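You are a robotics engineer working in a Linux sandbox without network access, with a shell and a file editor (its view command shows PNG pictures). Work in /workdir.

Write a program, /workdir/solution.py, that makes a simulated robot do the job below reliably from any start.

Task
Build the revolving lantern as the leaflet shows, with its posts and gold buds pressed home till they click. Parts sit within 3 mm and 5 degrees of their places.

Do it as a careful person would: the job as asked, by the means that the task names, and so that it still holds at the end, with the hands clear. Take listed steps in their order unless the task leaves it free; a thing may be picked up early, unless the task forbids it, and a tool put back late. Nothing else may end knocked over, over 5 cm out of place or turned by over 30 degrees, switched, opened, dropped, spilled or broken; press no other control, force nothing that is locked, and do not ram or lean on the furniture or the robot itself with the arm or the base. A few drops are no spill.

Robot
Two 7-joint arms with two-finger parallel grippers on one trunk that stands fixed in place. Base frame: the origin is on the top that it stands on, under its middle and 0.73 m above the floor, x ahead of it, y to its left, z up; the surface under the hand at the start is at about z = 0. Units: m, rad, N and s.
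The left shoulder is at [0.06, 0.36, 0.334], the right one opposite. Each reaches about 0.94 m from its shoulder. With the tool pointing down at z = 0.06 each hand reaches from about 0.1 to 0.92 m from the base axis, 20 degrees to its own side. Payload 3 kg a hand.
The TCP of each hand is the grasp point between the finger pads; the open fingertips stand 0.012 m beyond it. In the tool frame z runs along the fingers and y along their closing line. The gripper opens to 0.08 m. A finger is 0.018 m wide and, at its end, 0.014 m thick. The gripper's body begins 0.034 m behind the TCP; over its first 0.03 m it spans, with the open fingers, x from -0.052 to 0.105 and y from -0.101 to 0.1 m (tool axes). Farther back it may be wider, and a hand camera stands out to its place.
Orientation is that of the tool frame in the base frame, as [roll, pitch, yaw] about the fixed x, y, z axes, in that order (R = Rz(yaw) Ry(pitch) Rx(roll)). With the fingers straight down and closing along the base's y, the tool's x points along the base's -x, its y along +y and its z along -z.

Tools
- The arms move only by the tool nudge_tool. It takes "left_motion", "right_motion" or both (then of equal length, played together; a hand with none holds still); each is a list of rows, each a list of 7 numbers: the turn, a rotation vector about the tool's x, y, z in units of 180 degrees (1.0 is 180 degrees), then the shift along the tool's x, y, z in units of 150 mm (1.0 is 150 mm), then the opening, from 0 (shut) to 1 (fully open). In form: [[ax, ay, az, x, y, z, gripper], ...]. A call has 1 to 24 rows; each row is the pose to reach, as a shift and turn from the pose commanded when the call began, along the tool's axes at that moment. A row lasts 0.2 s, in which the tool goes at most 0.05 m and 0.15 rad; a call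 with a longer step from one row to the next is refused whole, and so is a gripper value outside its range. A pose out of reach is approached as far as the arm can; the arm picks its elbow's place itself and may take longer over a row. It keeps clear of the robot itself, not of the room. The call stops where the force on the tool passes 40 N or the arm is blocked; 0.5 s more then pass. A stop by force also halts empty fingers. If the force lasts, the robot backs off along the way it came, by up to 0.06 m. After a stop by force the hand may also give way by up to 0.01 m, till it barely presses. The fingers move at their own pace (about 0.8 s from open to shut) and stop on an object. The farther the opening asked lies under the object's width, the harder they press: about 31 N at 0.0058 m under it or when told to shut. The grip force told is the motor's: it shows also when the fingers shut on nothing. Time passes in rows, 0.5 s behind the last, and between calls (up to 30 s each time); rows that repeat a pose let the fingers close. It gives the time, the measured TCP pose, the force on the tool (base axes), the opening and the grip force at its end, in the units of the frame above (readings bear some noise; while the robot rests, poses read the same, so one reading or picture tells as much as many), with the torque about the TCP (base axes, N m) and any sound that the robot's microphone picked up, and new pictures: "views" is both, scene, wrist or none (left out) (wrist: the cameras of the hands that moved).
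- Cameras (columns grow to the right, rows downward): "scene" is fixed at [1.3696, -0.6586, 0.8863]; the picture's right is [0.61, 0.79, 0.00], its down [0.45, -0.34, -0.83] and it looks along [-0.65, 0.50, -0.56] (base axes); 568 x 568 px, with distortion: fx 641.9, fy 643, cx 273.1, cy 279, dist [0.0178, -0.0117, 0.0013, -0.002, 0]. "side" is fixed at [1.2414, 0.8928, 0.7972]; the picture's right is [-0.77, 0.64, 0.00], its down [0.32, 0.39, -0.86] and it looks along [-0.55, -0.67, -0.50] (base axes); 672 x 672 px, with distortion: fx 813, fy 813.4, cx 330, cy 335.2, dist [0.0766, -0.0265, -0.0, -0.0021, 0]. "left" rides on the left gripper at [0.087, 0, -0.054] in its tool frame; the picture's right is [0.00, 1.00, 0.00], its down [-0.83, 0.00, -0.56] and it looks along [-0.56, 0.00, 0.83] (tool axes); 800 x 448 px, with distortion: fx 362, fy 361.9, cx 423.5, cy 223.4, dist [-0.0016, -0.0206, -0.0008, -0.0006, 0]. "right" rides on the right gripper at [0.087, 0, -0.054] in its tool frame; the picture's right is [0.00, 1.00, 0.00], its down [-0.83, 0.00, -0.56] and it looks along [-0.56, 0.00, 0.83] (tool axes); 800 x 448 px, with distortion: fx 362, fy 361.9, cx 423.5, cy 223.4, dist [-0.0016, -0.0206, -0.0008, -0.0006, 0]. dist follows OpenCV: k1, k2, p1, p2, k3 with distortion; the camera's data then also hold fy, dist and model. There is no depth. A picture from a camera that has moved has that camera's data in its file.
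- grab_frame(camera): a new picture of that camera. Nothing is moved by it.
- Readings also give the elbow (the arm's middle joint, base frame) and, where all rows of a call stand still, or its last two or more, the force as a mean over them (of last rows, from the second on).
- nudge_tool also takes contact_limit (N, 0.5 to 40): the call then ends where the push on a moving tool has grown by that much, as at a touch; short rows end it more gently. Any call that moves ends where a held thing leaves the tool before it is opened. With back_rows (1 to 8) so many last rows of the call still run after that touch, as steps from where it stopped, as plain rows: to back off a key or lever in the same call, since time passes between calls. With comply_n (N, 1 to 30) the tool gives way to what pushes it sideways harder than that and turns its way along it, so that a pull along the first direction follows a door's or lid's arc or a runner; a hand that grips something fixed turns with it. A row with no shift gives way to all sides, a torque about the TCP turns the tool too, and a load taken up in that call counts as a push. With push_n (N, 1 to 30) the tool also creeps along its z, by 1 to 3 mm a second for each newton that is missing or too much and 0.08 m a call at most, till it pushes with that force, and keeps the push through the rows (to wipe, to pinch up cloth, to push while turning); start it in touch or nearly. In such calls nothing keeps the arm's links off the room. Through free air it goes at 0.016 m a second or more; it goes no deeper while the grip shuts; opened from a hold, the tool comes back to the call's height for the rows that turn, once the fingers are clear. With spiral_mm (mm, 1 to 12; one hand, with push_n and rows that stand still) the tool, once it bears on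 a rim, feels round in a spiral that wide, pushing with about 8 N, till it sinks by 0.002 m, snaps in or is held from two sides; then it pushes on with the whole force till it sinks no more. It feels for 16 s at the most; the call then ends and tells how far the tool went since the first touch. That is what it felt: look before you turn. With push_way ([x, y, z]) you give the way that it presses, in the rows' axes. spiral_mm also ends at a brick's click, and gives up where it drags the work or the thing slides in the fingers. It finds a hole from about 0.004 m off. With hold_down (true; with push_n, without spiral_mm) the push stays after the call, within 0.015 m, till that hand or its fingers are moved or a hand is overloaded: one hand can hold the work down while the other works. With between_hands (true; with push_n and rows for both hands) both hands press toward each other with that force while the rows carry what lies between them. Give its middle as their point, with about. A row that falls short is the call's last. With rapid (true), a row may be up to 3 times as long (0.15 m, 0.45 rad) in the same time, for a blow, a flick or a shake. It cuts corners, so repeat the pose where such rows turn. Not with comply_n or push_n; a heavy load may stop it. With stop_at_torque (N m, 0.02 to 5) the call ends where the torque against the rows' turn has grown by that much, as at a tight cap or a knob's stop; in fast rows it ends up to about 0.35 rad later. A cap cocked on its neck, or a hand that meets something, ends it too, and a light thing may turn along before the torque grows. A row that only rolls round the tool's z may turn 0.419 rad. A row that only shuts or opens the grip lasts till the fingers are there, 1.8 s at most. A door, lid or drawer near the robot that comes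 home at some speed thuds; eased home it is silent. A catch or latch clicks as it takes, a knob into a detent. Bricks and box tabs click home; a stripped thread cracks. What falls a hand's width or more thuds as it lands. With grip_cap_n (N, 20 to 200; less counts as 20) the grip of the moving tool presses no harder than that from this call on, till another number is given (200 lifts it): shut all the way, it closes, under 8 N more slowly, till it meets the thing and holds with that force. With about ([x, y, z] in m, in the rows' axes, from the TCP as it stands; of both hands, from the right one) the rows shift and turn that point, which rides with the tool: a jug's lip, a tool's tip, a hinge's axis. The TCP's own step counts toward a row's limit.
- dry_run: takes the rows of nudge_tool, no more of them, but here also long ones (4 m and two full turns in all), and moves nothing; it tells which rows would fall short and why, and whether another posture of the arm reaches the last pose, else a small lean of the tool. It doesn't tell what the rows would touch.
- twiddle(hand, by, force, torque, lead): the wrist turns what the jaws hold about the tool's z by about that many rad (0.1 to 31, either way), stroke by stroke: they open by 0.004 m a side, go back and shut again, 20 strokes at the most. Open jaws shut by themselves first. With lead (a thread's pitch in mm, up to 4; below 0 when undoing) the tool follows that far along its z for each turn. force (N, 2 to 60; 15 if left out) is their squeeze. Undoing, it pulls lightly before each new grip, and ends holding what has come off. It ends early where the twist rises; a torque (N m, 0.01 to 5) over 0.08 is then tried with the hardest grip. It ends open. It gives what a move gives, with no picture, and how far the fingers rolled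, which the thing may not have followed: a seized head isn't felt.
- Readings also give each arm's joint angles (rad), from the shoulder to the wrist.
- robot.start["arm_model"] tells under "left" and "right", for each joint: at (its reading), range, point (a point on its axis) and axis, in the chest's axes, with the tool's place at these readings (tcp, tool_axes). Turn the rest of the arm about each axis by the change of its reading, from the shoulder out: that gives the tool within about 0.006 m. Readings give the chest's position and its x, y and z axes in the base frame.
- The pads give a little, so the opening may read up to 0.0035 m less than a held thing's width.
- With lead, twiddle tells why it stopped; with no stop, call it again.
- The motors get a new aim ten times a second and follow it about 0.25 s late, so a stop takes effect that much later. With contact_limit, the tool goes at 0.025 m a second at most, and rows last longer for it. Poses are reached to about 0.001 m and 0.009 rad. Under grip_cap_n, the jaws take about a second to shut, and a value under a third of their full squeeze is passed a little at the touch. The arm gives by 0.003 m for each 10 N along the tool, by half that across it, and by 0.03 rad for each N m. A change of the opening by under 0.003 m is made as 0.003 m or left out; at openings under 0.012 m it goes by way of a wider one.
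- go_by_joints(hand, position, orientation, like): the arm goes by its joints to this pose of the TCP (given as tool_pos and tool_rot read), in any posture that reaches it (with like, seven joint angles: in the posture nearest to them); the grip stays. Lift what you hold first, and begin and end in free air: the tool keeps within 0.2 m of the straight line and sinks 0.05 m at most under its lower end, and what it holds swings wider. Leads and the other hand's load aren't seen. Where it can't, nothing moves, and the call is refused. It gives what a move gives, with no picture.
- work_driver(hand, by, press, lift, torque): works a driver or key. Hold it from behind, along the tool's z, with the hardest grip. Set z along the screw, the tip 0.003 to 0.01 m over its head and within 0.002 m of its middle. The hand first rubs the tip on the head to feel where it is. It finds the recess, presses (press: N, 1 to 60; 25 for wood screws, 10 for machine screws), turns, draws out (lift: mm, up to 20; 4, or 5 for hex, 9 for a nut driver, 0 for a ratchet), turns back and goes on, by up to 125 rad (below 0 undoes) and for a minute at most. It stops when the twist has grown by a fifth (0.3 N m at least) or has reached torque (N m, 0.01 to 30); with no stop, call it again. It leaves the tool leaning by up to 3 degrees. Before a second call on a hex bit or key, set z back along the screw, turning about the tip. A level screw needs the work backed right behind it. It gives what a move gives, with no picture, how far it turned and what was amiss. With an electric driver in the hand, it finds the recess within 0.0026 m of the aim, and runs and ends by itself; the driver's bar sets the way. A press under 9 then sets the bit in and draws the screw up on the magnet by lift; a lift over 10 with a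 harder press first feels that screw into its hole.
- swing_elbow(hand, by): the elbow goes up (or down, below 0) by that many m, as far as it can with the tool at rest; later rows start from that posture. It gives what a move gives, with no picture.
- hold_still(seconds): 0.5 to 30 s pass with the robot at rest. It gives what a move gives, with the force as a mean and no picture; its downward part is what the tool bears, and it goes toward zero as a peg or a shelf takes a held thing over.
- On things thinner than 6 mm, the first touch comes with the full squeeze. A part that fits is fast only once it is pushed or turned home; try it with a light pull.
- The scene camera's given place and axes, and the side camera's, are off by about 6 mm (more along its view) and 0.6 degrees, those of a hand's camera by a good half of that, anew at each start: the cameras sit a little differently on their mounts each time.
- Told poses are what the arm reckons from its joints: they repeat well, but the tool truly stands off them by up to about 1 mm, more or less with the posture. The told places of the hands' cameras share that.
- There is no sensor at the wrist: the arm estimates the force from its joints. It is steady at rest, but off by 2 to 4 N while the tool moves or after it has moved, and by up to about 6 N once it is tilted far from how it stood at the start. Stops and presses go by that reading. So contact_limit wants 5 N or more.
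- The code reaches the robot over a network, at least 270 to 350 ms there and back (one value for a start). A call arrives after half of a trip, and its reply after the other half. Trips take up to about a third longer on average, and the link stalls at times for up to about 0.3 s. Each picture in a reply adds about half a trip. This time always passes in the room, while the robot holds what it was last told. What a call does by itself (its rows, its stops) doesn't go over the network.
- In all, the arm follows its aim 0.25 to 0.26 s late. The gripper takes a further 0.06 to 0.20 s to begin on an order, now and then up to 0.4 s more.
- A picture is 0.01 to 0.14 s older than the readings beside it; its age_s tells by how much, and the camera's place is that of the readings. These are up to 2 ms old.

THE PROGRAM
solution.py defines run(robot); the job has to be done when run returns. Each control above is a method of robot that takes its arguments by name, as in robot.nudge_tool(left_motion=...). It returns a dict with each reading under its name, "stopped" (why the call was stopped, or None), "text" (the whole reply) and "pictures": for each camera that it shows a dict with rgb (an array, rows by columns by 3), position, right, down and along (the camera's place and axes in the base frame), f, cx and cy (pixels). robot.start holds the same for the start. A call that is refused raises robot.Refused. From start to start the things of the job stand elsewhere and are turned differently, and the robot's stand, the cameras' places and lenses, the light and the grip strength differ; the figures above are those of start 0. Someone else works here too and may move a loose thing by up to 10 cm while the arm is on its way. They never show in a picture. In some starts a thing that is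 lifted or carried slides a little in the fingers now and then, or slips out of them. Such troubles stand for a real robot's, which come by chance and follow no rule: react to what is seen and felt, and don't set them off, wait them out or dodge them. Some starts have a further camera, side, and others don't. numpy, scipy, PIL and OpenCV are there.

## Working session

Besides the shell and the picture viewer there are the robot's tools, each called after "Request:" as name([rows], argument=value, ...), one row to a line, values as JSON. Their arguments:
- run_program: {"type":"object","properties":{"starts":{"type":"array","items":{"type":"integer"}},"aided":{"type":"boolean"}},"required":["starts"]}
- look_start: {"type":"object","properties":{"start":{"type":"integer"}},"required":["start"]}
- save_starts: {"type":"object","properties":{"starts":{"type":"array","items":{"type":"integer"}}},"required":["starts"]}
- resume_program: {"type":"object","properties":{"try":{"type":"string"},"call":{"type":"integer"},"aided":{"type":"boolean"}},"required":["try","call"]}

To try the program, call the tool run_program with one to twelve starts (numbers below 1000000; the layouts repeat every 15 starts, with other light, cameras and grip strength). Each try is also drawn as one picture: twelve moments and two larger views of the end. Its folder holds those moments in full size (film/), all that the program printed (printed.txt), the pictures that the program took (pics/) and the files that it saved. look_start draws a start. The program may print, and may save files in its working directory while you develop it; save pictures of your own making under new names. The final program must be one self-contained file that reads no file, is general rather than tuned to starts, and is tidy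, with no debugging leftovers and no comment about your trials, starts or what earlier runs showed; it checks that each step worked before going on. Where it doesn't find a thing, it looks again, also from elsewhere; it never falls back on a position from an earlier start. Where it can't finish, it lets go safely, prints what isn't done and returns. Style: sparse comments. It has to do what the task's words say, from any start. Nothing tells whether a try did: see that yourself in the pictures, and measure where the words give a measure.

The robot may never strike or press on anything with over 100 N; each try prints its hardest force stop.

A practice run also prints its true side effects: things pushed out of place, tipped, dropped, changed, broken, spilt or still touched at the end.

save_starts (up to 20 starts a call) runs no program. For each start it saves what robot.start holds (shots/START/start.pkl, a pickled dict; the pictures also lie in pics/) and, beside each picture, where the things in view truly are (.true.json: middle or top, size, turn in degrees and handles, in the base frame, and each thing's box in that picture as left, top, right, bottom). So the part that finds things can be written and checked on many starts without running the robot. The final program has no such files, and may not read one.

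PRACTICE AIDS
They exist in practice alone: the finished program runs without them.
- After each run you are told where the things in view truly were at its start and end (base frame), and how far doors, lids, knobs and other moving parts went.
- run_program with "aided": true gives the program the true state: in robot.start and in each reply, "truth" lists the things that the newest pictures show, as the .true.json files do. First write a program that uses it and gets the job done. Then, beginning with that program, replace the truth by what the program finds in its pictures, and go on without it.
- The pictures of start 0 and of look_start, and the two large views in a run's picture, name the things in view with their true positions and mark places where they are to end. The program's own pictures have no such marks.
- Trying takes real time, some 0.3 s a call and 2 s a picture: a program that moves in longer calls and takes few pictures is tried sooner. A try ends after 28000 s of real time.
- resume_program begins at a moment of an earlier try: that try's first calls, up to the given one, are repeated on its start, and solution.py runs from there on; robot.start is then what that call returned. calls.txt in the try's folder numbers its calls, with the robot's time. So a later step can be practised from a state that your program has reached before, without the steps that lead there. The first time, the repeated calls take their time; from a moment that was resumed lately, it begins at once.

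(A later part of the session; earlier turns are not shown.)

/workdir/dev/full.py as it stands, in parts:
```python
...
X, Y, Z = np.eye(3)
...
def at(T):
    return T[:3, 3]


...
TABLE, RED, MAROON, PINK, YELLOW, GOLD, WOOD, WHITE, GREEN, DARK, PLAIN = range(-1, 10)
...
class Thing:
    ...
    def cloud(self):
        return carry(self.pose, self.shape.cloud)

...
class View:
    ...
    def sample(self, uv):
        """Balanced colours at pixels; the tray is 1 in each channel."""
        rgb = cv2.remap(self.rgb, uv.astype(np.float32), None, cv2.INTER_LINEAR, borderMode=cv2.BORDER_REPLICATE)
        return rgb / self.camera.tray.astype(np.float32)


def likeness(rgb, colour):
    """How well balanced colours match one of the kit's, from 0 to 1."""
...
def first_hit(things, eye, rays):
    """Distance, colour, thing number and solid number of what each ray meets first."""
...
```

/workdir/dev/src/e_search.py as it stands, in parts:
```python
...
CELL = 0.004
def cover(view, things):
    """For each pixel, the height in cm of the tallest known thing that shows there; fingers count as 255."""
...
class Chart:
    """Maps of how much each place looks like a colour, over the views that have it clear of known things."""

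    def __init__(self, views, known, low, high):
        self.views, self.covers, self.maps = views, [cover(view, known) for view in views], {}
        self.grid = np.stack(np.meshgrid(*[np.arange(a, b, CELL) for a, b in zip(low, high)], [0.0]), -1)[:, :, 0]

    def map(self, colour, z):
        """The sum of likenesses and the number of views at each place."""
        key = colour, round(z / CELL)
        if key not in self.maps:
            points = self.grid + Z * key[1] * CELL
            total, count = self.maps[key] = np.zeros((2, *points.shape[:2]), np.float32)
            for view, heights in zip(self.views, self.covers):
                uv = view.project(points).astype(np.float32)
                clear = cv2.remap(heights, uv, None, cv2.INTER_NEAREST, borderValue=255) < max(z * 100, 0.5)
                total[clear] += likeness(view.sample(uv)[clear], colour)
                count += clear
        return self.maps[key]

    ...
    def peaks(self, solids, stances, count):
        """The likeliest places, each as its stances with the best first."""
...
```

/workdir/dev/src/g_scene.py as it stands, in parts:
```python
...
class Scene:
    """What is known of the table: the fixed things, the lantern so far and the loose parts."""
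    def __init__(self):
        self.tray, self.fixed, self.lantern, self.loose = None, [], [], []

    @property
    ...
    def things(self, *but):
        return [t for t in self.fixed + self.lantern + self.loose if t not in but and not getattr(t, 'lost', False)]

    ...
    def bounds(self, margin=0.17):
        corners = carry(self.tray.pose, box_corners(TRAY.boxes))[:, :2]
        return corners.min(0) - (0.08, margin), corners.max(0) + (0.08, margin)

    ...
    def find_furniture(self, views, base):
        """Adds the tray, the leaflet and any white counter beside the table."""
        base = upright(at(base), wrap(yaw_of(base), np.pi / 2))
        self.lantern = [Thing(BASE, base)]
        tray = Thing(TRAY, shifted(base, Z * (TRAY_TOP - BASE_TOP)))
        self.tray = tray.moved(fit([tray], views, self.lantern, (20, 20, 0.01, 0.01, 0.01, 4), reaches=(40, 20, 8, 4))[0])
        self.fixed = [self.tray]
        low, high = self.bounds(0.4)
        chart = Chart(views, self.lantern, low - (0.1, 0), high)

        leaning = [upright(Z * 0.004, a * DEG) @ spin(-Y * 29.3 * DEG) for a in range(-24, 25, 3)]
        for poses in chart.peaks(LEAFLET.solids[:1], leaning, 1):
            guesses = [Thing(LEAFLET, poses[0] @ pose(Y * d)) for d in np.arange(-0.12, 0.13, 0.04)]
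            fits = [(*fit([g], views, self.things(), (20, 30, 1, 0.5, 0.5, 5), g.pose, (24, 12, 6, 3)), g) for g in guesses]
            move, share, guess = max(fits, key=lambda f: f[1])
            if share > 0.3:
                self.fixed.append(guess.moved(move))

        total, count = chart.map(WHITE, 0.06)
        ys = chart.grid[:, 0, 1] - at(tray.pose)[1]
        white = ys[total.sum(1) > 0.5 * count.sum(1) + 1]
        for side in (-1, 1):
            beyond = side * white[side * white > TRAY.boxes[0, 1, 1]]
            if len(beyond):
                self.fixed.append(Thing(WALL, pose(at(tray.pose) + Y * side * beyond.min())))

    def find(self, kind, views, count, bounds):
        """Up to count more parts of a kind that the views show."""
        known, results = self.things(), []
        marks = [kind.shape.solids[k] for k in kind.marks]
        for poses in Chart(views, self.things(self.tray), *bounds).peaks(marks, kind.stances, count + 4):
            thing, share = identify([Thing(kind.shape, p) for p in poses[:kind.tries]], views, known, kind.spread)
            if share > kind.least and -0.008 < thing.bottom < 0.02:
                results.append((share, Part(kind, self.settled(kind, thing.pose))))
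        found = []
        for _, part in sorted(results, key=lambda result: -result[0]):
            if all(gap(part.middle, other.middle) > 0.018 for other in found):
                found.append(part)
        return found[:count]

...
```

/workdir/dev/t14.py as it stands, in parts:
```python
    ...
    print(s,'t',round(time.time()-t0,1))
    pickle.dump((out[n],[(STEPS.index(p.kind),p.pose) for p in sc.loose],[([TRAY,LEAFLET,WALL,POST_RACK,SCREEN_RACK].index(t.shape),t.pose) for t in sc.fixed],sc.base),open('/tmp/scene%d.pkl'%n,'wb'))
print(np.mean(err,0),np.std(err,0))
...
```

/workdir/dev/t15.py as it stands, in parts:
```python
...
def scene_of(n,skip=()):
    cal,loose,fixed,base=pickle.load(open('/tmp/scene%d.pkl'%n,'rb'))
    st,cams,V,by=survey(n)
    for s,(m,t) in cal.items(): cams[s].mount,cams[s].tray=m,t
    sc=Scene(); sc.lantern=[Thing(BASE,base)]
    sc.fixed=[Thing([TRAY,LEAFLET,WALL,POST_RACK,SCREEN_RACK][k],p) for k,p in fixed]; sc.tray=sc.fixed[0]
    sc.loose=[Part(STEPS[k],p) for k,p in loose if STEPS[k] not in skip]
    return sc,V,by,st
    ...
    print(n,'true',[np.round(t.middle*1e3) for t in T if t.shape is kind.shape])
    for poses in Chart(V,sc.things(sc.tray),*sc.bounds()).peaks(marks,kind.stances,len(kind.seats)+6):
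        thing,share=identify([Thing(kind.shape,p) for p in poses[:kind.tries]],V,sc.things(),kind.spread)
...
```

View /workdir/dev/a.png

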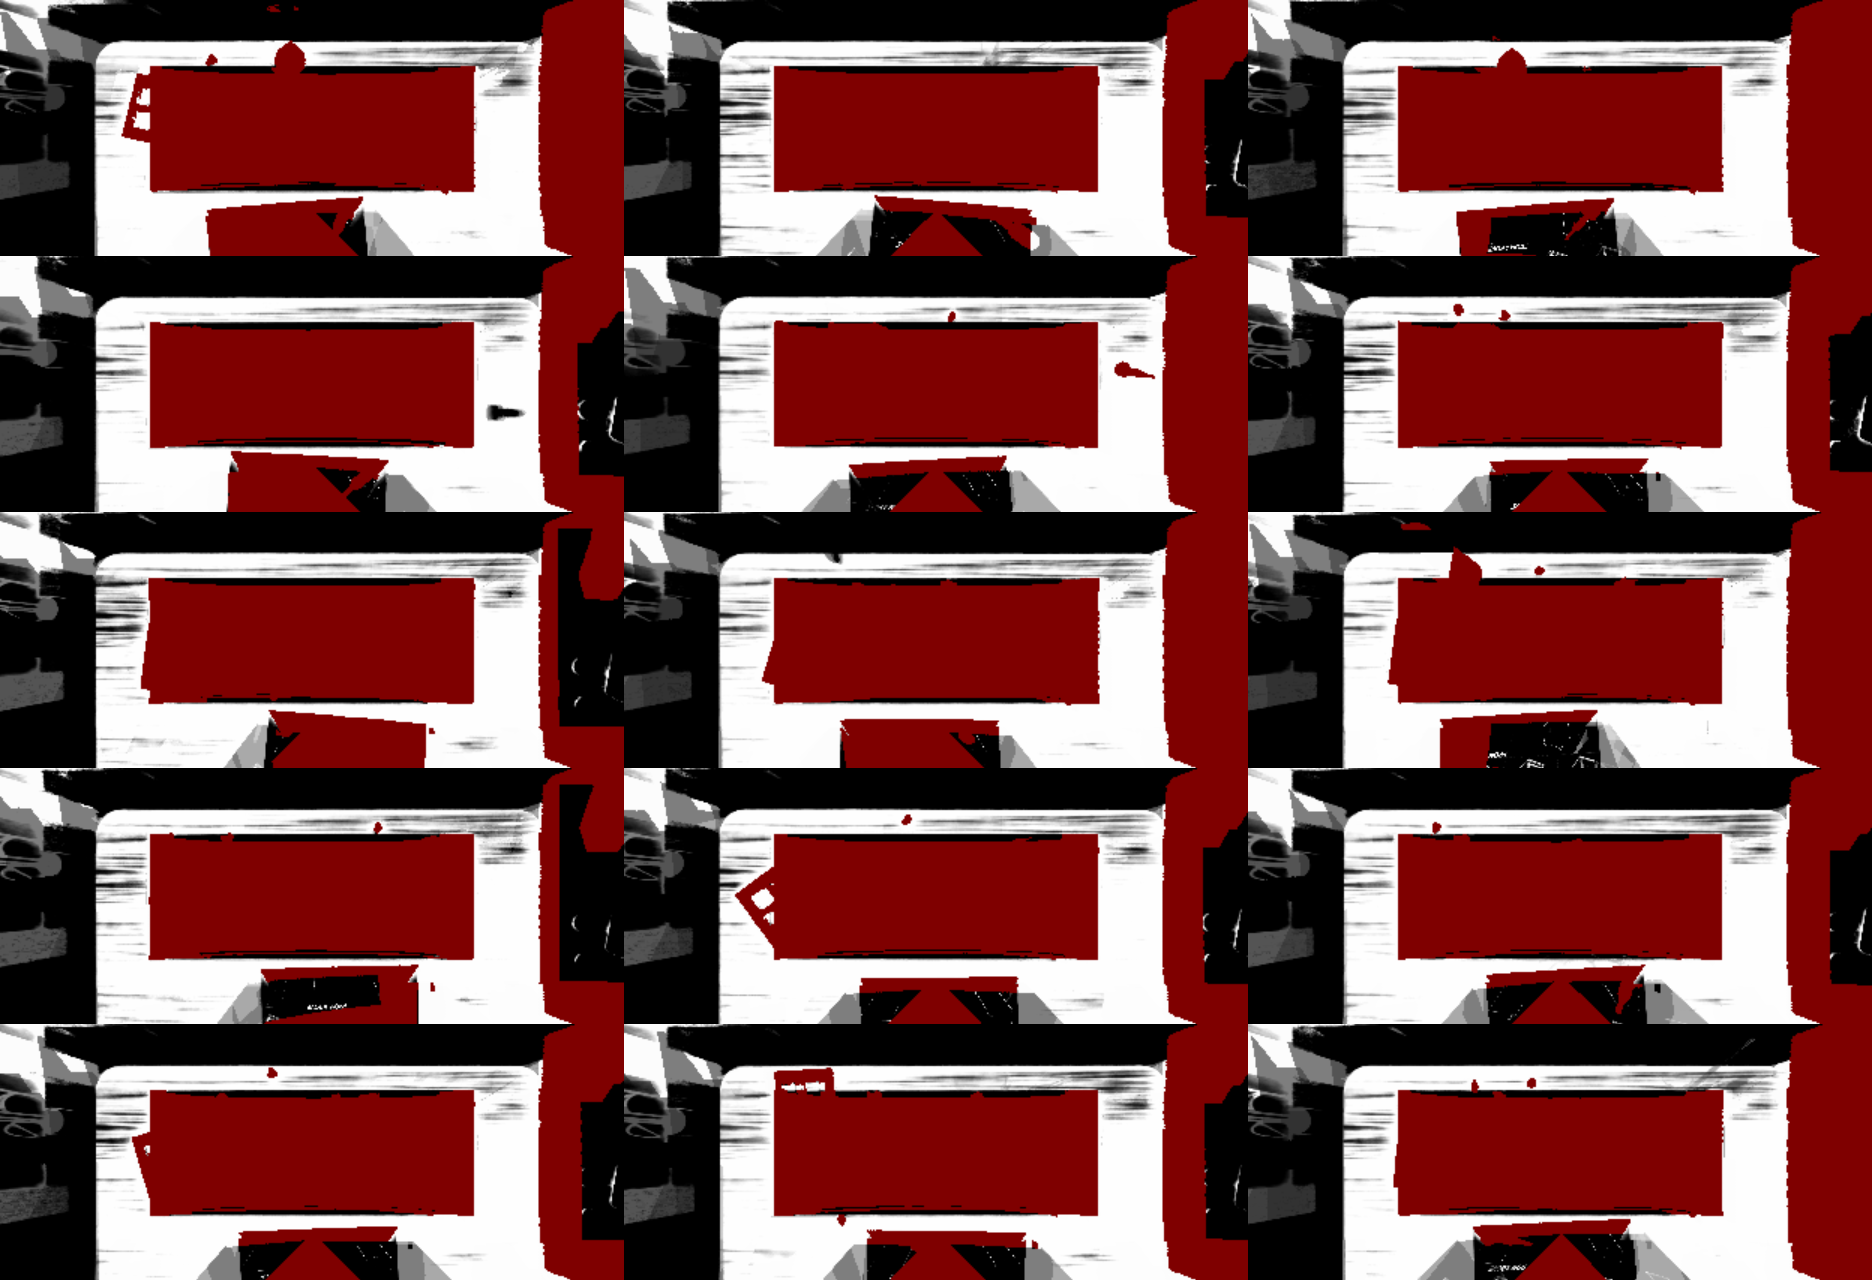

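```bash
cd /workdir/dev && python - <<'E'
import re
p='src/e_search.py'; s=open(p).read()
s=s.replace('''    def __init__(self, views, known, low, high):
        self.views, self.covers, self.maps = views, [cover(view, known) for view in views], {}
''','''    def __init__(self, views, known, low, high, table=(-np.inf, np.inf)):
        self.views, self.covers, self.maps = views, [cover(view, known) for view in views], {}
        self.table = table
''')
s=s.replace('''                total[clear] += likeness(view.sample(uv)[clear], colour)
''','''                if z < 0.03:
                    eye = at(view.pose)
                    behind = (eye + (points - eye) * eye[2] / (eye[2] - z))[..., :2]
                    clear &= ((behind > self.table[0]) & (behind < self.table[1])).all(-1)
                total[clear] += likeness(view.sample(uv)[clear], colour)
''')
open(p,'w').write(s)
p='src/g_scene.py'; s=open(p).read()
s=s.replace('''        self.tray, self.fixed, self.lantern, self.loose = None, [], [], []
''','''        self.tray, self.table, self.fixed, self.lantern, self.loose = None, None, [], [], []
''')
s=s.replace('''        """Adds the tray, the leaflet and any white counter beside the table."""''','''        """Adds the tray, the table's extent, the leaflet and any white counter beside the table."""''')
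s=s.replace('''        chart = Chart(views, self.lantern, low - (0.1, 0), high)

''','''        chart = Chart(views, self.lantern, low - (0.1, 0), high + (0.1, 0))

        total, count = chart.map(TABLE, 0)
        spans = [line[total.sum(k) > 0.3 * count.sum(k) + 1] for k, line in enumerate(chart.lines)]
        self.table = np.array([np.percentile(np.r_[span, tray.cloud[:, k]], (0, 100)) for k, span in enumerate(spans)]).T

''')
s=s.replace("ys = chart.grid[:, 0, 1] - at(tray.pose)[1]","ys = chart.lines[1] - at(tray.pose)[1]")
s=s.replace('''        for poses in Chart(views, self.things(self.tray), *bounds).peaks(marks, kind.stances, count + 4):
''','''        for poses in Chart(views, self.things(self.tray), *bounds, self.table).peaks(marks, kind.stances, count + 5):
''')
s=s.replace('''            if share > kind.least and -0.008 < thing.bottom < 0.02:
''','''            roofed = first_hit(self.fixed, thing.middle, Z[None])[0][0] < np.inf
            if share > kind.least and -0.008 < thing.bottom < 0.02 and not roofed:
''')
open(p,'w').write(s)
p='src/e_search.py'; s=open(p).read()
s=s.replace('''        self.table = table
        self.grid = np.stack(np.meshgrid(*[np.arange(a, b, CELL) for a, b in zip(low, high)], [0.0]), -1)[:, :, 0]
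''','''        self.table, self.lines = table, [np.arange(a, b, CELL) for a, b in zip(low, high)]
        self.grid = np.stack(np.meshgrid(*self.lines, [0.0]), -1)[:, :, 0]
''')
open(p,'w').write(s)
s=open('t14.py').read()
s=s.replace("for t in sc.fixed],sc.base)","for t in sc.fixed],sc.base,sc.table)"); open('t14.py','w').write(s)
s=open('t15.py').read()
s=s.replace("cal,loose,fixed,base=","cal,loose,fixed,base,table=").replace("sc=Scene();","sc=Scene(); sc.table=table;").replace("*sc.bounds())","*sc.bounds(),sc.table)"); open('t15.py','w').write(s)
E
(python t14.py 0 1 2 3 4 5 6 7 > /tmp/o1.txt &  sleep 2; python t14.py 8 9 10 11 12 13 14 > /tmp/o2.txt; wait); cat /tmp/o1.txt /tmp/o2.txt
```

```text
0[276.  73.   5.] [ 476. -606.   12.] | 0.7 | 0.2 | 1.6 1.6 1.2 1.1 | 0.7 1.2 | 1.5 0.8 | 0.8 | 0.9 1.0 0.9 0.7 t 18.4
1[277. -45.   4.] [ 475. -606.   12.] | 0.1 | 0.6 | 2.1 1.6 1.2 1.5 | 1.1 1.4 | 1.3 1.5 | 0.5 | 0.4 0.4 0.5 0.4 t 19.6
2[270.  66.   4.] [ 475. -607.   12.] | 0.7 | 0.6 | 2.0 1.0 1.5 1.2 | 0.3 1.4 | 1.4 1.2 | 0.4 | 1.2 1.1 0.5 0.9 t 19.2
3[285.   8.   4.] [ 475. -605.   11.] | 0.6 | 0.7 | 1.3 2.0 1.6 1.8 | 1.1 0.5 | 0.8 0.4 | 3.0 | 0.9 0.4 0.7 0.8 t 19.9
4[272.  22.   4.] [ 475. -607.   11.] | 0.8 | 1.1 | 1.4 1.3 1.2 1.2 | 0.8 1.0 | 1.2 1.0 | 4.0 | 1.5 0.9 1.2 0.8 t 18.7
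5[274. -22.   5.] [ 475. -605.   12.] | 0.3 | 0.5 | 1.3 1.7 1.5 1.6 | 0.9 1.2 | 1.0 0.8 | 0.7 | 0.8 0.9 0.3 2.0 t 16.5
6[271. -94.   4.] [ 475. -606.   12.] | 0.2 | 0.5 | 2.3 1.8 2.2 1.4 | 1.3 1.6 | 1.1 1.3 | 0.6 | 0.8 0.7 0.6 0.7 t 19.2
7[262.  45.   4.] [ 475. -606.   12.] | 0.2 | 0.5 | 1.8 1.7 1.2 1.5 | 0.7 1.4 | 0.9 1.2 | 0.7 | 0.6 1.1 0.7 0.7 t 18.4
[-0.01  0.11 -0.41  0.    0.87] [0.3  0.38 0.33 0.08 0.04]
post [-0.09  0.34  1.34  0.16  0.08  1.26] [0.24 0.57 0.4  0.13 0.12 1.28]
pink screen [ 0.43 -0.32  0.77 -2.34 -0.11  0.  ] [0.3  0.38 0.37 0.17 0.12 0.11]
8[277. 109.   5.] [ 475. -607.   12.] | 0.7 | 1.8 | 1.7 1.7 1.6 1.6 | 1.0 1.3 | 1.0 1.8 | 1.1 | 0.8 1.0 1.0 1.6 t 18.4
9[286. -72.   4.] [ 475. -606.   12.] | 0.5 | 0.5 | 1.1 1.0 0.8 1.3 | 0.7 1.6 | 1.1 1.2 | 0.9 | 0.4 0.3 0.6 0.5 t 21.1
10[257.  -8.   5.] [ 475. -606.   11.] | 0.9 | 0.5 | 1.2 1.3 1.4 1.1 | 0.8 1.0 | 0.8 0.7 | 0.6 | 1.1 0.8 0.8 0.9 t 18.6
11[279. -14.   5.] [ 475. -606.   11.] | 0.1 | 0.8 | 1.8 1.2 1.0 1.5 | 1.1 0.9 | 1.3 1.2 | 0.6 | 0.6 1.1 1.0 2.4 t 19.7
12[270. -15.   3.] [ 475. -605.   12.] | 0.1 | 0.5 | 2.2 1.1 1.0 1.5 | 1.2 0.9 | 1.0 0.7 | 1.5 | 0.5 1.0 0.8 0.9 t 17.8
13[264. -28.   4.] [ 475. -606.   12.] | 0.8 | 1.0 | 1.9 1.5 1.2 1.5 | 1.0 0.8 | 0.6 1.0 | 1.5 | 1.4 1.6 0.9 2.2 t 16.6
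14[288.  23.   4.] [ 475. -607.   11.] | 0.1 | 0.6 | 1.9 1.0 1.7 1.3 | 1.1 1.7 | 1.7 1.3 | 0.4 | 0.5 0.6 0.7 1.2 t 19.8
[-0.11 -0.09 -0.57  0.01  0.87] [0.35 0.42 0.33 0.08 0.02]
post [-0.13  0.24  1.22  0.16  0.08  0.81] [0.4  0.43 0.36 0.16 0.11 1.39]
pink screen [ 0.36 -0.42  0.76 -2.37 -0.01 -0.02] [0.41 0.31 0.42 0.18 0.16 0.15]
```

```bash
cd /workdir/dev && cat p0.py p1.py p3.py p4.py e5.py
```

```text
import pickle
np.set_printoptions(precision=1,suppress=True,linewidth=200)
class A:
    def __init__(s,robot,side,share):
        st=robot.start
        s.r=robot; s.side=side; s.share=share; share['r']=st
        s.kin=Kinematics(MODEL[side],pose(st['chest position'],np.array(st['chest axes']).T))
        s.aim=s.tool; s.g=s.get('opening') if s.get('grip_force')<5 else 0
    def get(s,k): return s.share['r'][s.side+'_'+k]
    @property
    def tool(s): return pose(s.get('tool_pos'),Rotation.from_euler('xyz',s.get('tool_rot')).as_matrix())
    def jump(s,T):
        q=s.kin.postures(T,np.array(s.get('joint angles')))[0]
        s.share['r']=s.r.go_by_joints(hand=s.side,position=at(T).tolist(),orientation=Rotation.from_matrix(T[:3,:3]).as_euler('xyz').tolist(),like=q.tolist()); s.aim=T
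    def slide(s,T=None,g=None,step=0.03,extra=0,**kw):
        T=s.aim if T is None else T
        if g is not None: s.g=g
        D=inv(s.aim)@T; w=rotvec(D); d=at(D)
        n=min(24-extra,max(1,int(np.ceil(max(np.linalg.norm(d)/step,np.linalg.norm(w)/0.12)))))
        rows=[np.r_[w*k/n/np.pi,d*k/n/0.15,min(1,s.g/0.08)].tolist() for k in list(range(1,n+1))+[n]*extra]
        r=s.share['r']=s.r.nudge_tool(**{s.side+'_motion':rows},**kw)
        s.aim=s.tool if r['stopped'] else T
        return r
    def rel(s,d,**kw): return s.slide(shifted(s.aim,np.array(d)),**kw)
    def show(s,tag=''):
        r=s.share['r']
        ex=[l[:150] for l in r['text'].split('\n') if l and not l.startswith(('clock','left_','right_','chest','left joints','right joints'))]
        print(tag,s.side[0],at(s.tool)*1000,'err',(at(s.tool)-at(s.aim))*1000,'F',np.array(s.get('wrist_force')),'op',s.get('opening'),s.get('grip_force'),*ex)
    def truth(s,name,near=None,cam='side'):
        for t in s.r.grab_frame(camera=cam).get('truth',[]):
            if name in t['name'] and (near is None or gap(t['centre'],near)<.04): print('   T',t['name'],t['centre'],t['yaw'],t['tilt'],t['foot_top_z'])
    def pic(s,name):
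        r=s.slide(views='wrist'); pic=r['pictures'][s.side]; pic['tool']=(at(s.tool),s.tool[:3,:3]); pic['truth']=r.get('truth'); pic['side']=s.side; pic['opening']=s.get('opening')
        pickle.dump(pic,open(name+'.pkl','wb')); cv2.imwrite(name+'.png',pic['rgb'][:,:,::-1])
def arms(robot):
    share={}
    return A(robot,'right',share),A(robot,'left',share)
MODEL={'left': {'at': [-0.03456, -0.23806, 0.2536, 2.51345, 0.07802, 0.86027, 0.16144], 'range': [[-2.86234, 2.86234], [-1.72788, 1.72788], [-2.86234, 2.86234], [0.10472, 3.03687], [-2.86234, 2.86234], [-0.57596, 3.12414], [-3.64774, 2.07694]], 'point': [[0.06, 0.36, 0.0], [0.06, 0.36, 0.0], [-0.0145, 0.3574, 0.3071], [0.0638, 0.3394, 0.326], [0.403, 0.2777, 0.1379], [0.403, 0.2777, 0.1379], [0.4899, 0.2636, 0.0309]], 'axis': [[0.0, 0.0, -1.0], [-0.0345, 0.9994, 0.0], [0.2357, 0.0081, -0.9718], [0.2103, 0.9758, 0.0592], [-0.7483, 0.1217, 0.6521], [0.1607, 0.987, 0.0001], [-0.0002, -0.0001, 1.0]], 'slides': [False, False, False, False, False, False, False], 'tcp': [0.4899, 0.2636, -0.0691], 'tool_axes': [[-1.0, 0.0, -0.0002], [0.0, 1.0, 0.0001], [0.0002, 0.0001, -1.0]]}, 'right': {'at': [0.20944, -0.17314, 0.10996, 2.21622, 0.02147, 1.09764, 0.30892], 'range': [[-2.86234, 2.86234], [-1.72788, 1.72788], [-2.86234, 2.86234], [0.10472, 3.03687], [-2.86234, 2.86234], [-0.57596, 3.12414], [-3.64774, 2.07694]], 'point': [[0.06, -0.36, 0.0], [0.06, -0.36, 0.0], [0.0067, -0.3713, 0.3113], [0.0839, -0.3457, 0.3254], [0.4449, -0.2289, 0.2239], [0.4449, -0.2289, 0.2239], [0.5287, -0.2022, 0.1169]], 'axis': [[0.0, 0.0, 1.0], [-0.208, 0.9781, 0.0], [-0.1686, -0.0358, 0.985], [-0.3125, 0.9497, -0.0189], [0.8482, 0.27, -0.4557], [-0.3032, 0.9529, 0.0002], [0.0, 0.0002, -1.0]], 'slides': [False, False, False, False, False, False, False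], 'tcp': [0.5287, -0.2022, 0.0169], 'tool_axes': [[-1.0, 0.0008, 0.0], [0.0008, 1.0, 0.0002], [0.0, 0.0002, -1.0]]}}
def run(robot):
    R,L=arms(robot); B=np.array([0.475,0.055,0.04])
    L.jump(hand_pose([0.45,0.48,0.38]))
    for k,(c,y) in enumerate(zip([(-1,1),(1,1),(-1,-1),(1,-1)],(-0.155,-0.21,-0.265,-0.32))):
        R.jump(hand_pose([0.55,y,0.24])); R.slide(g=0.04); R.slide(hand_pose([0.55,y,0.161])); R.slide(g=0); R.show('grip')
        R.rel([0,0,0.03],step=0.01); R.rel([0,0,0.19])
        s=B+np.r_[np.array(c)*0.068,0]
        R.jump(hand_pose(s+Z*0.33)); R.slide(hand_pose(s+Z*0.157)); R.show('over')
        R.pic('post%d'%k)
        R.slide(hand_pose(s+Z*0.137),contact_limit=8,step=0.004); R.show('in')
        R.slide(hand_pose(s+Z*0.123),contact_limit=30,step=0.003,extra=2); R.show('press')
        R.slide(hand_pose(s+Z*0.134)); R.show('ease')
        R.slide(g=0.04); R.rel([0,0,0.09]); R.show('up'); R.truth('post',s); R.truth('base')
    R.jump(hand_pose([0.5,-0.1,0.33]))
def run(robot):
    R,L=arms(robot); B=np.array([0.475,0.055,0.04])
    for k,(y,c,yaw) in enumerate([(-0.207,(-1,0),90),(-0.317,(1,0),90),(-0.152,(0,1),0),(-0.262,(0,-1),0)]):
        yaw*=DEG; p=np.array([0.41,y,0.016])
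        R.jump(hand_pose(p+Z*0.24)); R.slide(hand_pose(p+Z*0.18),g=0.024); R.pic('s%d_pre'%k); R.slide(hand_pose(p+Z*0.133),contact_limit=6); R.slide(g=0); R.show('grip'); R.truth('screen',p)
        R.rel([0,0,0.03],step=0.01); R.rel([0,0,0.22]); R.truth('screen',p)
        s=B+np.r_[np.array(c)*0.068,0]
        R.jump(hand_pose(s+Z*0.32,yaw)); R.slide(hand_pose(s+Z*0.283,yaw)); R.pic('s%d_over'%k); R.truth('screen',s)
        if k in (0,2):
            L.jump(hand_pose([0.5,0.28,0.22],-np.pi/2,-10*DEG) if k==2 else hand_pose([0.62,0.2,0.3],-2.5,-10*DEG)); L.pic('obs%d'%k); L.jump(hand_pose([0.45,0.4,0.38]))
        R.slide(hand_pose(s+Z*0.26,yaw),contact_limit=6,step=0.004); R.show('enter')
        R.slide(hand_pose(s+Z*0.128,yaw),contact_limit=8,step=0.01); print(R.share['r']['stopped']); R.show('in')
        R.slide(g=0.02); R.rel([0,0,0.08]); R.show('up'); R.truth('screen',s); R.truth('base')
    R.pic('screens'); R.jump(hand_pose([0.45,-0.4,0.35]))
    p=np.array([0.42,0.385,0.012])
    L.jump(hand_pose(p+Z*0.2)); L.slide(hand_pose(p+Z*0.08),g=0.045); L.pic('f_pre'); L.slide(hand_pose(p+Z*0.024),contact_limit=6); L.slide(g=0); L.show('grip')
    L.rel([0,0,0.25]); L.truth('frame')
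    L.jump(hand_pose(B+Z*0.23)); L.slide(hand_pose(B+Z*0.195)); L.pic('f_over')
    L.slide(hand_pose(B+Z*0.158),contact_limit=8,step=0.004); L.show('in'); L.truth('frame')
    L.slide(g=0.045); L.rel([0,0,0.1]); L.pic('f_in'); L.truth('frame')
    L.jump(hand_pose([0.45,0.4,0.38]))
def run(robot):
    R,L=arms(robot); B=np.array([0.475,0.055,0.04])
    for k,(y,c,yaw) in list(enumerate([(-0.207,(-1,0),90),(-0.317,(1,0),90),(-0.152,(0,1),0),(-0.262,(0,-1),0)]))[2:]:
        yaw*=DEG; p=np.array([0.41,y,0.016])
        if k>2: R.jump(hand_pose(p+Z*0.24)); R.slide(hand_pose(p+Z*0.18),g=0.024); R.pic('s%d_pre'%k); R.slide(hand_pose(p+Z*0.133),contact_limit=6); R.slide(g=0); R.show('grip'); R.truth('screen',p)
        if k>2: R.rel([0,0,0.03],step=0.01); R.rel([0,0,0.22]); R.truth('screen',p)
        s=B+np.r_[np.array(c)*0.068,0]
        R.jump(hand_pose(s+Z*0.32,yaw)); R.slide(hand_pose(s+Z*0.283,yaw)); R.pic('s%d_over'%k); R.truth('screen',s)
        if 0:
            L.jump(hand_pose([0.5,0.28,0.22],-np.pi/2,-10*DEG) if k==2 else hand_pose([0.62,0.2,0.3],-2.5,-10*DEG)); L.pic('obs%d'%k); L.jump(hand_pose([0.45,0.4,0.38]))
        R.slide(hand_pose(s+Z*0.26,yaw),contact_limit=6,step=0.004); R.show('enter')
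        R.slide(hand_pose(s+Z*0.128,yaw),contact_limit=8,step=0.01); print(R.share['r']['stopped']); R.show('in')
        R.slide(g=0.02); R.rel([0,0,0.08]); R.show('up'); R.truth('screen',s); R.truth('base')
    R.pic('screens'); R.jump(hand_pose([0.45,-0.4,0.35]))
    p=np.array([0.42,0.385,0.012])
    L.jump(hand_pose(p+Z*0.2)); L.slide(hand_pose(p+Z*0.08),g=0.045); L.pic('f_pre'); L.slide(hand_pose(p+Z*0.024),contact_limit=6); L.slide(g=0); L.show('grip')
    L.rel([0,0,0.25]); L.truth('frame')
    L.jump(hand_pose(B+Z*0.23)); L.slide(hand_pose(B+Z*0.195)); L.pic('f_over')
    L.slide(hand_pose(B+Z*0.158),contact_limit=8,step=0.004); L.show('in'); L.truth('frame')
    L.slide(g=0.045); L.rel([0,0,0.1]); L.pic('f_in'); L.truth('frame')
    L.jump(hand_pose([0.45,0.4,0.38]))

    S=np.array([0.475,0.055+0.068,0.188])
    for k,(p,yaw,c) in enumerate([((0.574,0.301,0.023),29,(1,1)),((0.529,0.452,0.023),-40,(-1,1))]):
        t=rot(Z*(yaw-90)*DEG)@X; p=np.array(p)-t*0.002
        y=wrap((yaw-90)*DEG+np.pi)
        print('yaw',y/DEG)
        if y>100*DEG: y-=2*np.pi
        L.jump(hand_pose(p+Z*0.12,y)); L.slide(hand_pose(p+Z*0.05,y),g=0.045); L.pic('b%d_pre'%k); L.slide(hand_pose(p+Z*0.003,y),contact_limit=6); L.slide(g=0); L.show('grip')
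        L.rel([0,0,0.2]); L.pic('b%d_held'%k); L.truth('bud',p)
        H=lambda q: hand_pose(q,-np.pi/2,-np.pi/2)@spin(Z*np.pi)
        L.jump(H(S+[0,0.12,0.06])); L.slide(H(S+[0,-0.003,0.03])); L.pic('b%d_over'%k); L.truth('bud',S)
        L.slide(H(S+[0,-0.003,0.009]),contact_limit=6,step=0.003); L.show('stand'); L.slide(g=0.05); L.rel([0,0.1,0.02]); L.pic('b%d_stood'%k); L.truth('bud',S)
        L.rel([0,0.05,0.1]); L.jump(hand_pose(S+Z*0.12)); L.slide(hand_pose(S+Z*0.06)); L.pic('b%d_pre2'%k); L.slide(hand_pose(S+Z*0.016),contact_limit=6); L.slide(g=0); L.show('regrip')
        L.rel([0,0,0.04]); P=B+np.r_[np.array(c)*0.068,0.148]
        L.slide(hand_pose(P+Z*0.056)); L.slide(hand_pose(P+Z*0.036)); L.pic('b%d_peg'%k)
        L.slide(hand_pose(P+Z*0.012),contact_limit=6,step=0.003); L.show('on'); L.truth('bud',P)
        L.slide(hand_pose(P+Z*0.004),contact_limit=30,step=0.003,extra=2); L.show('press'); L.truth('bud',P)
        L.slide(hand_pose(P+Z*0.017)); L.slide(g=0.045); L.rel([0,0,0.06]); L.pic('b%d_done'%k); L.truth('bud',P); L.truth('base'); L.truth('frame')
        L.jump(hand_pose([0.5,0.35,0.3]))
import pickle
def run(robot):
    st=robot.start; chest=pose(st['chest position'],np.array(st['chest axes']).T)
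    K={s:Kinematics(st['arm_model'][s],chest) for s in ('left','right')}
    out=[]; last=[st]
    CAM=np.array([0.087,0,-0.054])
    def go(s,T):
        q=K[s].postures(T,np.array(last[0][s+'_joint angles']))
        if not q: print('no posture',s,at(T)); return False
        q=q[0]
        last[0]=robot.go_by_joints(hand=s,position=at(T).tolist(),orientation=Rotation.from_matrix(T[:3,:3]).as_euler('xyz').tolist(),like=q.tolist()); return True
    def shot(s,T,tag):
        if not go(s,T): return
        a=last[0]
        b=last[0]=robot.nudge_tool(**{s+'_motion':[[0,0,0,0,0,0,1]]},views='wrist')
        out.append(dict(side=s,tag=tag,cmd=T,pic=b['pictures'][s],pos0=a[s+'_tool_pos'],rot0=a[s+'_tool_rot'],pos=b[s+'_tool_pos'],rot=b[s+'_tool_rot'],q=b[s+'_joint angles'],clock=b['clock']))
    def aim(tgt,z,yaw,pitch,roll):
        R=hand_pose((0,0,0),yaw*DEG,pitch*DEG,roll*DEG)[:3,:3]
        a=R@np.array([-0.5,0,0.866]); off=R@CAM
        return pose(np.array(tgt)-(z+off[2]-tgt[2])/-a[2]*a-off,R)
    b=[t for t in st['truth'] if t['name']=='pink screen'][0]['centre']; by=max(t['centre'][1] for t in st['truth'] if t['name']=='pink screen')+0.207
    b=[0.475,by,0.04]
    go('left',hand_pose([0.42,0.5,0.38]))
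    for s,g in (('right',1),('left',-1)):
        for y in (-0.46,-0.26,-0.06): shot(s,hand_pose([0.51,g*y+0.04*(g<0),0.33],0,30*DEG),'survey')
        for z,yaw,pitch,roll in [(.26,0,5,0),(.26,45,10,20),(.25,90,30,-10),(.26,135,10,-20),(.25,180,25,0)]:
            shot(s,aim(b,z,g*yaw,pitch,g*roll),'cal')
        for y in (-0.2,-0.42): shot(s,hand_pose([0.45,g*y+0.08*(g<0),0.31],g*np.pi,12*DEG),'back')
        go(s,hand_pose([0.42,-g*0.48,0.38]))
    st2={k:v for k,v in st.items() if k!='pictures'}; st2['pictures']={s:st['pictures'][s] for s in ('left','right')}
    pickle.dump((st2,out),open('survey.pkl','wb'))
```

```bash
cd /workdir; grep -h -i -E "heard|stopp|snap" runs/01[0-4]*/printed.txt | cut -c1-260 | sort | uniq | head -30; grep -h "grip" runs/01[0-3]*/printed.txt | cut -c1-140 | head -30; head -20 runs/013*/calls.txt | cut -c1-200
```

```text
in l [475.3  55.4 168.9] err [0. 0. 0.] F [ 0.2 -0.9  0.2] op 0.015 28.1 stopped in row 15 (left hand): the force on the tool changed by as much as was asked; the commanded pose now lies on the row's line, as far along as t
in l [475.4  55.3 205.9] err [0. 0. 0.] F [ 0.3 -2.6 -0.3] op 0.021 27.8 stopped in row 10 (left hand): the force on the tool changed by as much as was asked; the commanded pose now lies on the row's line, as far along as t
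in r [407.1  54.7 172.8] err [0. 0. 0.] F [-1.3 -0.2  1.9] op 0.0038 27.7 stopped in row 14 (right hand): the force on the tool changed by as much as was asked; the commanded pose now lies on the row's line, as far along as 
in r [474.8 123.1 173.7] err [0. 0. 0.] F [-1.9 -1.8  2.6] op 0.0038 28.1 stopped in row 14 (right hand): the force on the tool changed by as much as was asked; the commanded pose now lies on the row's line, as far along as 
in r [475.2  55.2 136.8] err [0. 0. 0.] F [-0.8  0.2  0.6] op 0.0046 28.0 stopped in row 7 (right hand): the force on the tool changed by as much as was asked; the commanded pose now lies on the row's line, as far along as t
in r [475.2 -12.6 172.9] err [0. 0. 0.] F [-2.3  0.2  2.7] op 0.0038 27.9 stopped in row 14 (right hand): the force on the tool changed by as much as was asked; the commanded pose now lies on the row's line, as far along as 
in r [543.3  55.1 172.9] err [0. 0. 0.] F [-2.   0.   0.5] op 0.0038 28.0 stopped in row 14 (right hand): the force on the tool changed by as much as was asked; the commanded pose now lies on the row's line, as far along as 
on l [406.6 123.1 205.2] err [0. 0. 0.] F [-1.6 -0.8 -2.1] op 0.0206 28.3 heard: snap stopped in row 8 (left hand): the force on the tool changed by as much as was asked; the commanded pose now lies on the row's line, as far along as th
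on l [542.5 122.8 204.5] err [0. 0. 0.] F [ 1.  -1.  -0.1] op 0.0206 28.4 heard: snap stopped in row 8 (left hand): the force on the tool changed by as much as was asked; the commanded pose now lies on the row's line, as far along as th
press l [406.1 123.3 205.2] err [0. 0. 0.] F [-4.5  0.4  1.8] op 0.0206 27.0 stopped in row 6 (left hand): the force on the tool changed by as much as was asked; the commanded pose now lies on the row's line, as far along as th
press r [407.  123.9 172.8] err [0.  0.9 9.8] F [-6.5 -4.4 20.6] op 0.0161 27.2 heard: snap
press r [407.7 -12.4 172.8] err [0.7 0.6 9.8] F [-4.8 -4.9 21.5] op 0.0161 27.9 heard: snap
press r [543.9 124.4 173.3] err [ 0.9  1.4 10.3] F [-5.3 -4.8 17.7] op 0.0161 28.2 heard: snap
press r [544.4 -12.8 173.6] err [ 1.4  0.2 10.6] F [-5.8 -4.6 20.7] op 0.0161 28.2 heard: snap
stand l [475.2 119.9 203. ] err [0. 0. 0.] F [-1.   0.7 -0.1] op 0.0203 28.3 stopped in row 7 (left hand): the force on the tool changed by as much as was asked; the commanded pose now lies on the row's line, as far along as th
stand l [475.3 119.9 202.7] err [0. 0. 0.] F [-1.8 -0.5  0.5] op 0.0203 27.5 stopped in row 7 (left hand): the force on the tool changed by as much as was asked; the commanded pose now lies on the row's line, as far along as th
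stopped in row 14 (right hand): the force on the tool changed by as much as was asked; the commanded pose now lies on the row's line, as far along as the tool got
grip r [ 549.7 -154.8  160.9] err [-0.3  0.2 -0.1] F [-1.4  0.8 -0.6] op 0.0161 27.8
grip r [ 550.1 -210.3  161.1] err [ 0.1 -0.3  0.1] F [-0.7 -1.4  1. ] op 0.0161 28.0
grip r [ 550.  -265.   160.8] err [ 0.   0.  -0.2] F [ 0.6 -0.1  2.2] op 0.0161 27.9
grip r [ 550.  -320.3  161.6] err [ 0.  -0.3  0.6] F [-1.3 -0.2  0.8] op 0.0161 27.3
grip r [613.2 -76.1 108.8] err [ 0.2 -0.1 -0.2] F [-1.7  0.7  0.2] op 0.0046 27.7
grip l [454.2 211.6 111.3] err [0.2 0.6 0.3] F [-0.8  0.5 -1.1] op 0.015 28.0
grip r [ 410.2 -207.3  148.9] err [ 0.2 -0.3 -0.1] F [-1.3 -0.2  0.4] op 0.0038 28.3
grip r [ 409.9 -317.1  148.8] err [-0.1 -0.1 -0.2] F [-0.1 -0.8 -0.6] op 0.0038 28.2
grip r [ 410.1 -152.7  149.4] err [ 0.1 -0.7  0.4] F [-1.1 -1.6  0.7] op 0.0038 27.9
grip r [ 409.9 -261.8  148.8] err [-0.1  0.2 -0.2] F [-0.4 -2.1  0.3] op 0.0038 28.0
grip l [419.7 384.6  35.8] err [-0.3 -0.4 -0.2] F [ 1.2 -1.   0.9] op 0.021 28.2
grip l [572.8 302.8  25.7] err [-0.2  0.1 -0.3] F [-1.5 -2.1  0.7] op 0.0203 28.0
regrip l [474.8 122.8 203.9] err [-0.2 -0.2 -0.1] F [ 1.3 -0.9  0.6] op 0.0206 27.9
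grip l [530.8 453.4  26.4] err [ 0.5 -0.1  0.4] F [ 1.2 -0.8  1.6] op 0.0203 28.3
regrip l [475.  122.8 204.5] err [ 0.  -0.2  0.5] F [1.4 0.3 1.5] op 0.0206 28.0
1 1.7 s go_by_joints
2 3.1 s go_by_joints
3 4.5 s nudge_tool
4 5.8 s nudge_tool
5 7.2 s nudge_tool
6 8.6 s nudge_tool
7 10.8 s nudge_tool
8 13.7 s go_by_joints
9 15.7 s nudge_tool
10 17.4 s nudge_tool
11 19.4 s nudge_tool
12 21.5 s nudge_tool
13 22.7 s nudge_tool
14 24.0 s nudge_tool
15 25.4 s nudge_tool
16 25.7 s grab_frame
17 26.2 s grab_frame
18 29.1 s go_by_joints
19 30.8 s nudge_tool
20 32.2 s nudge_tool
```

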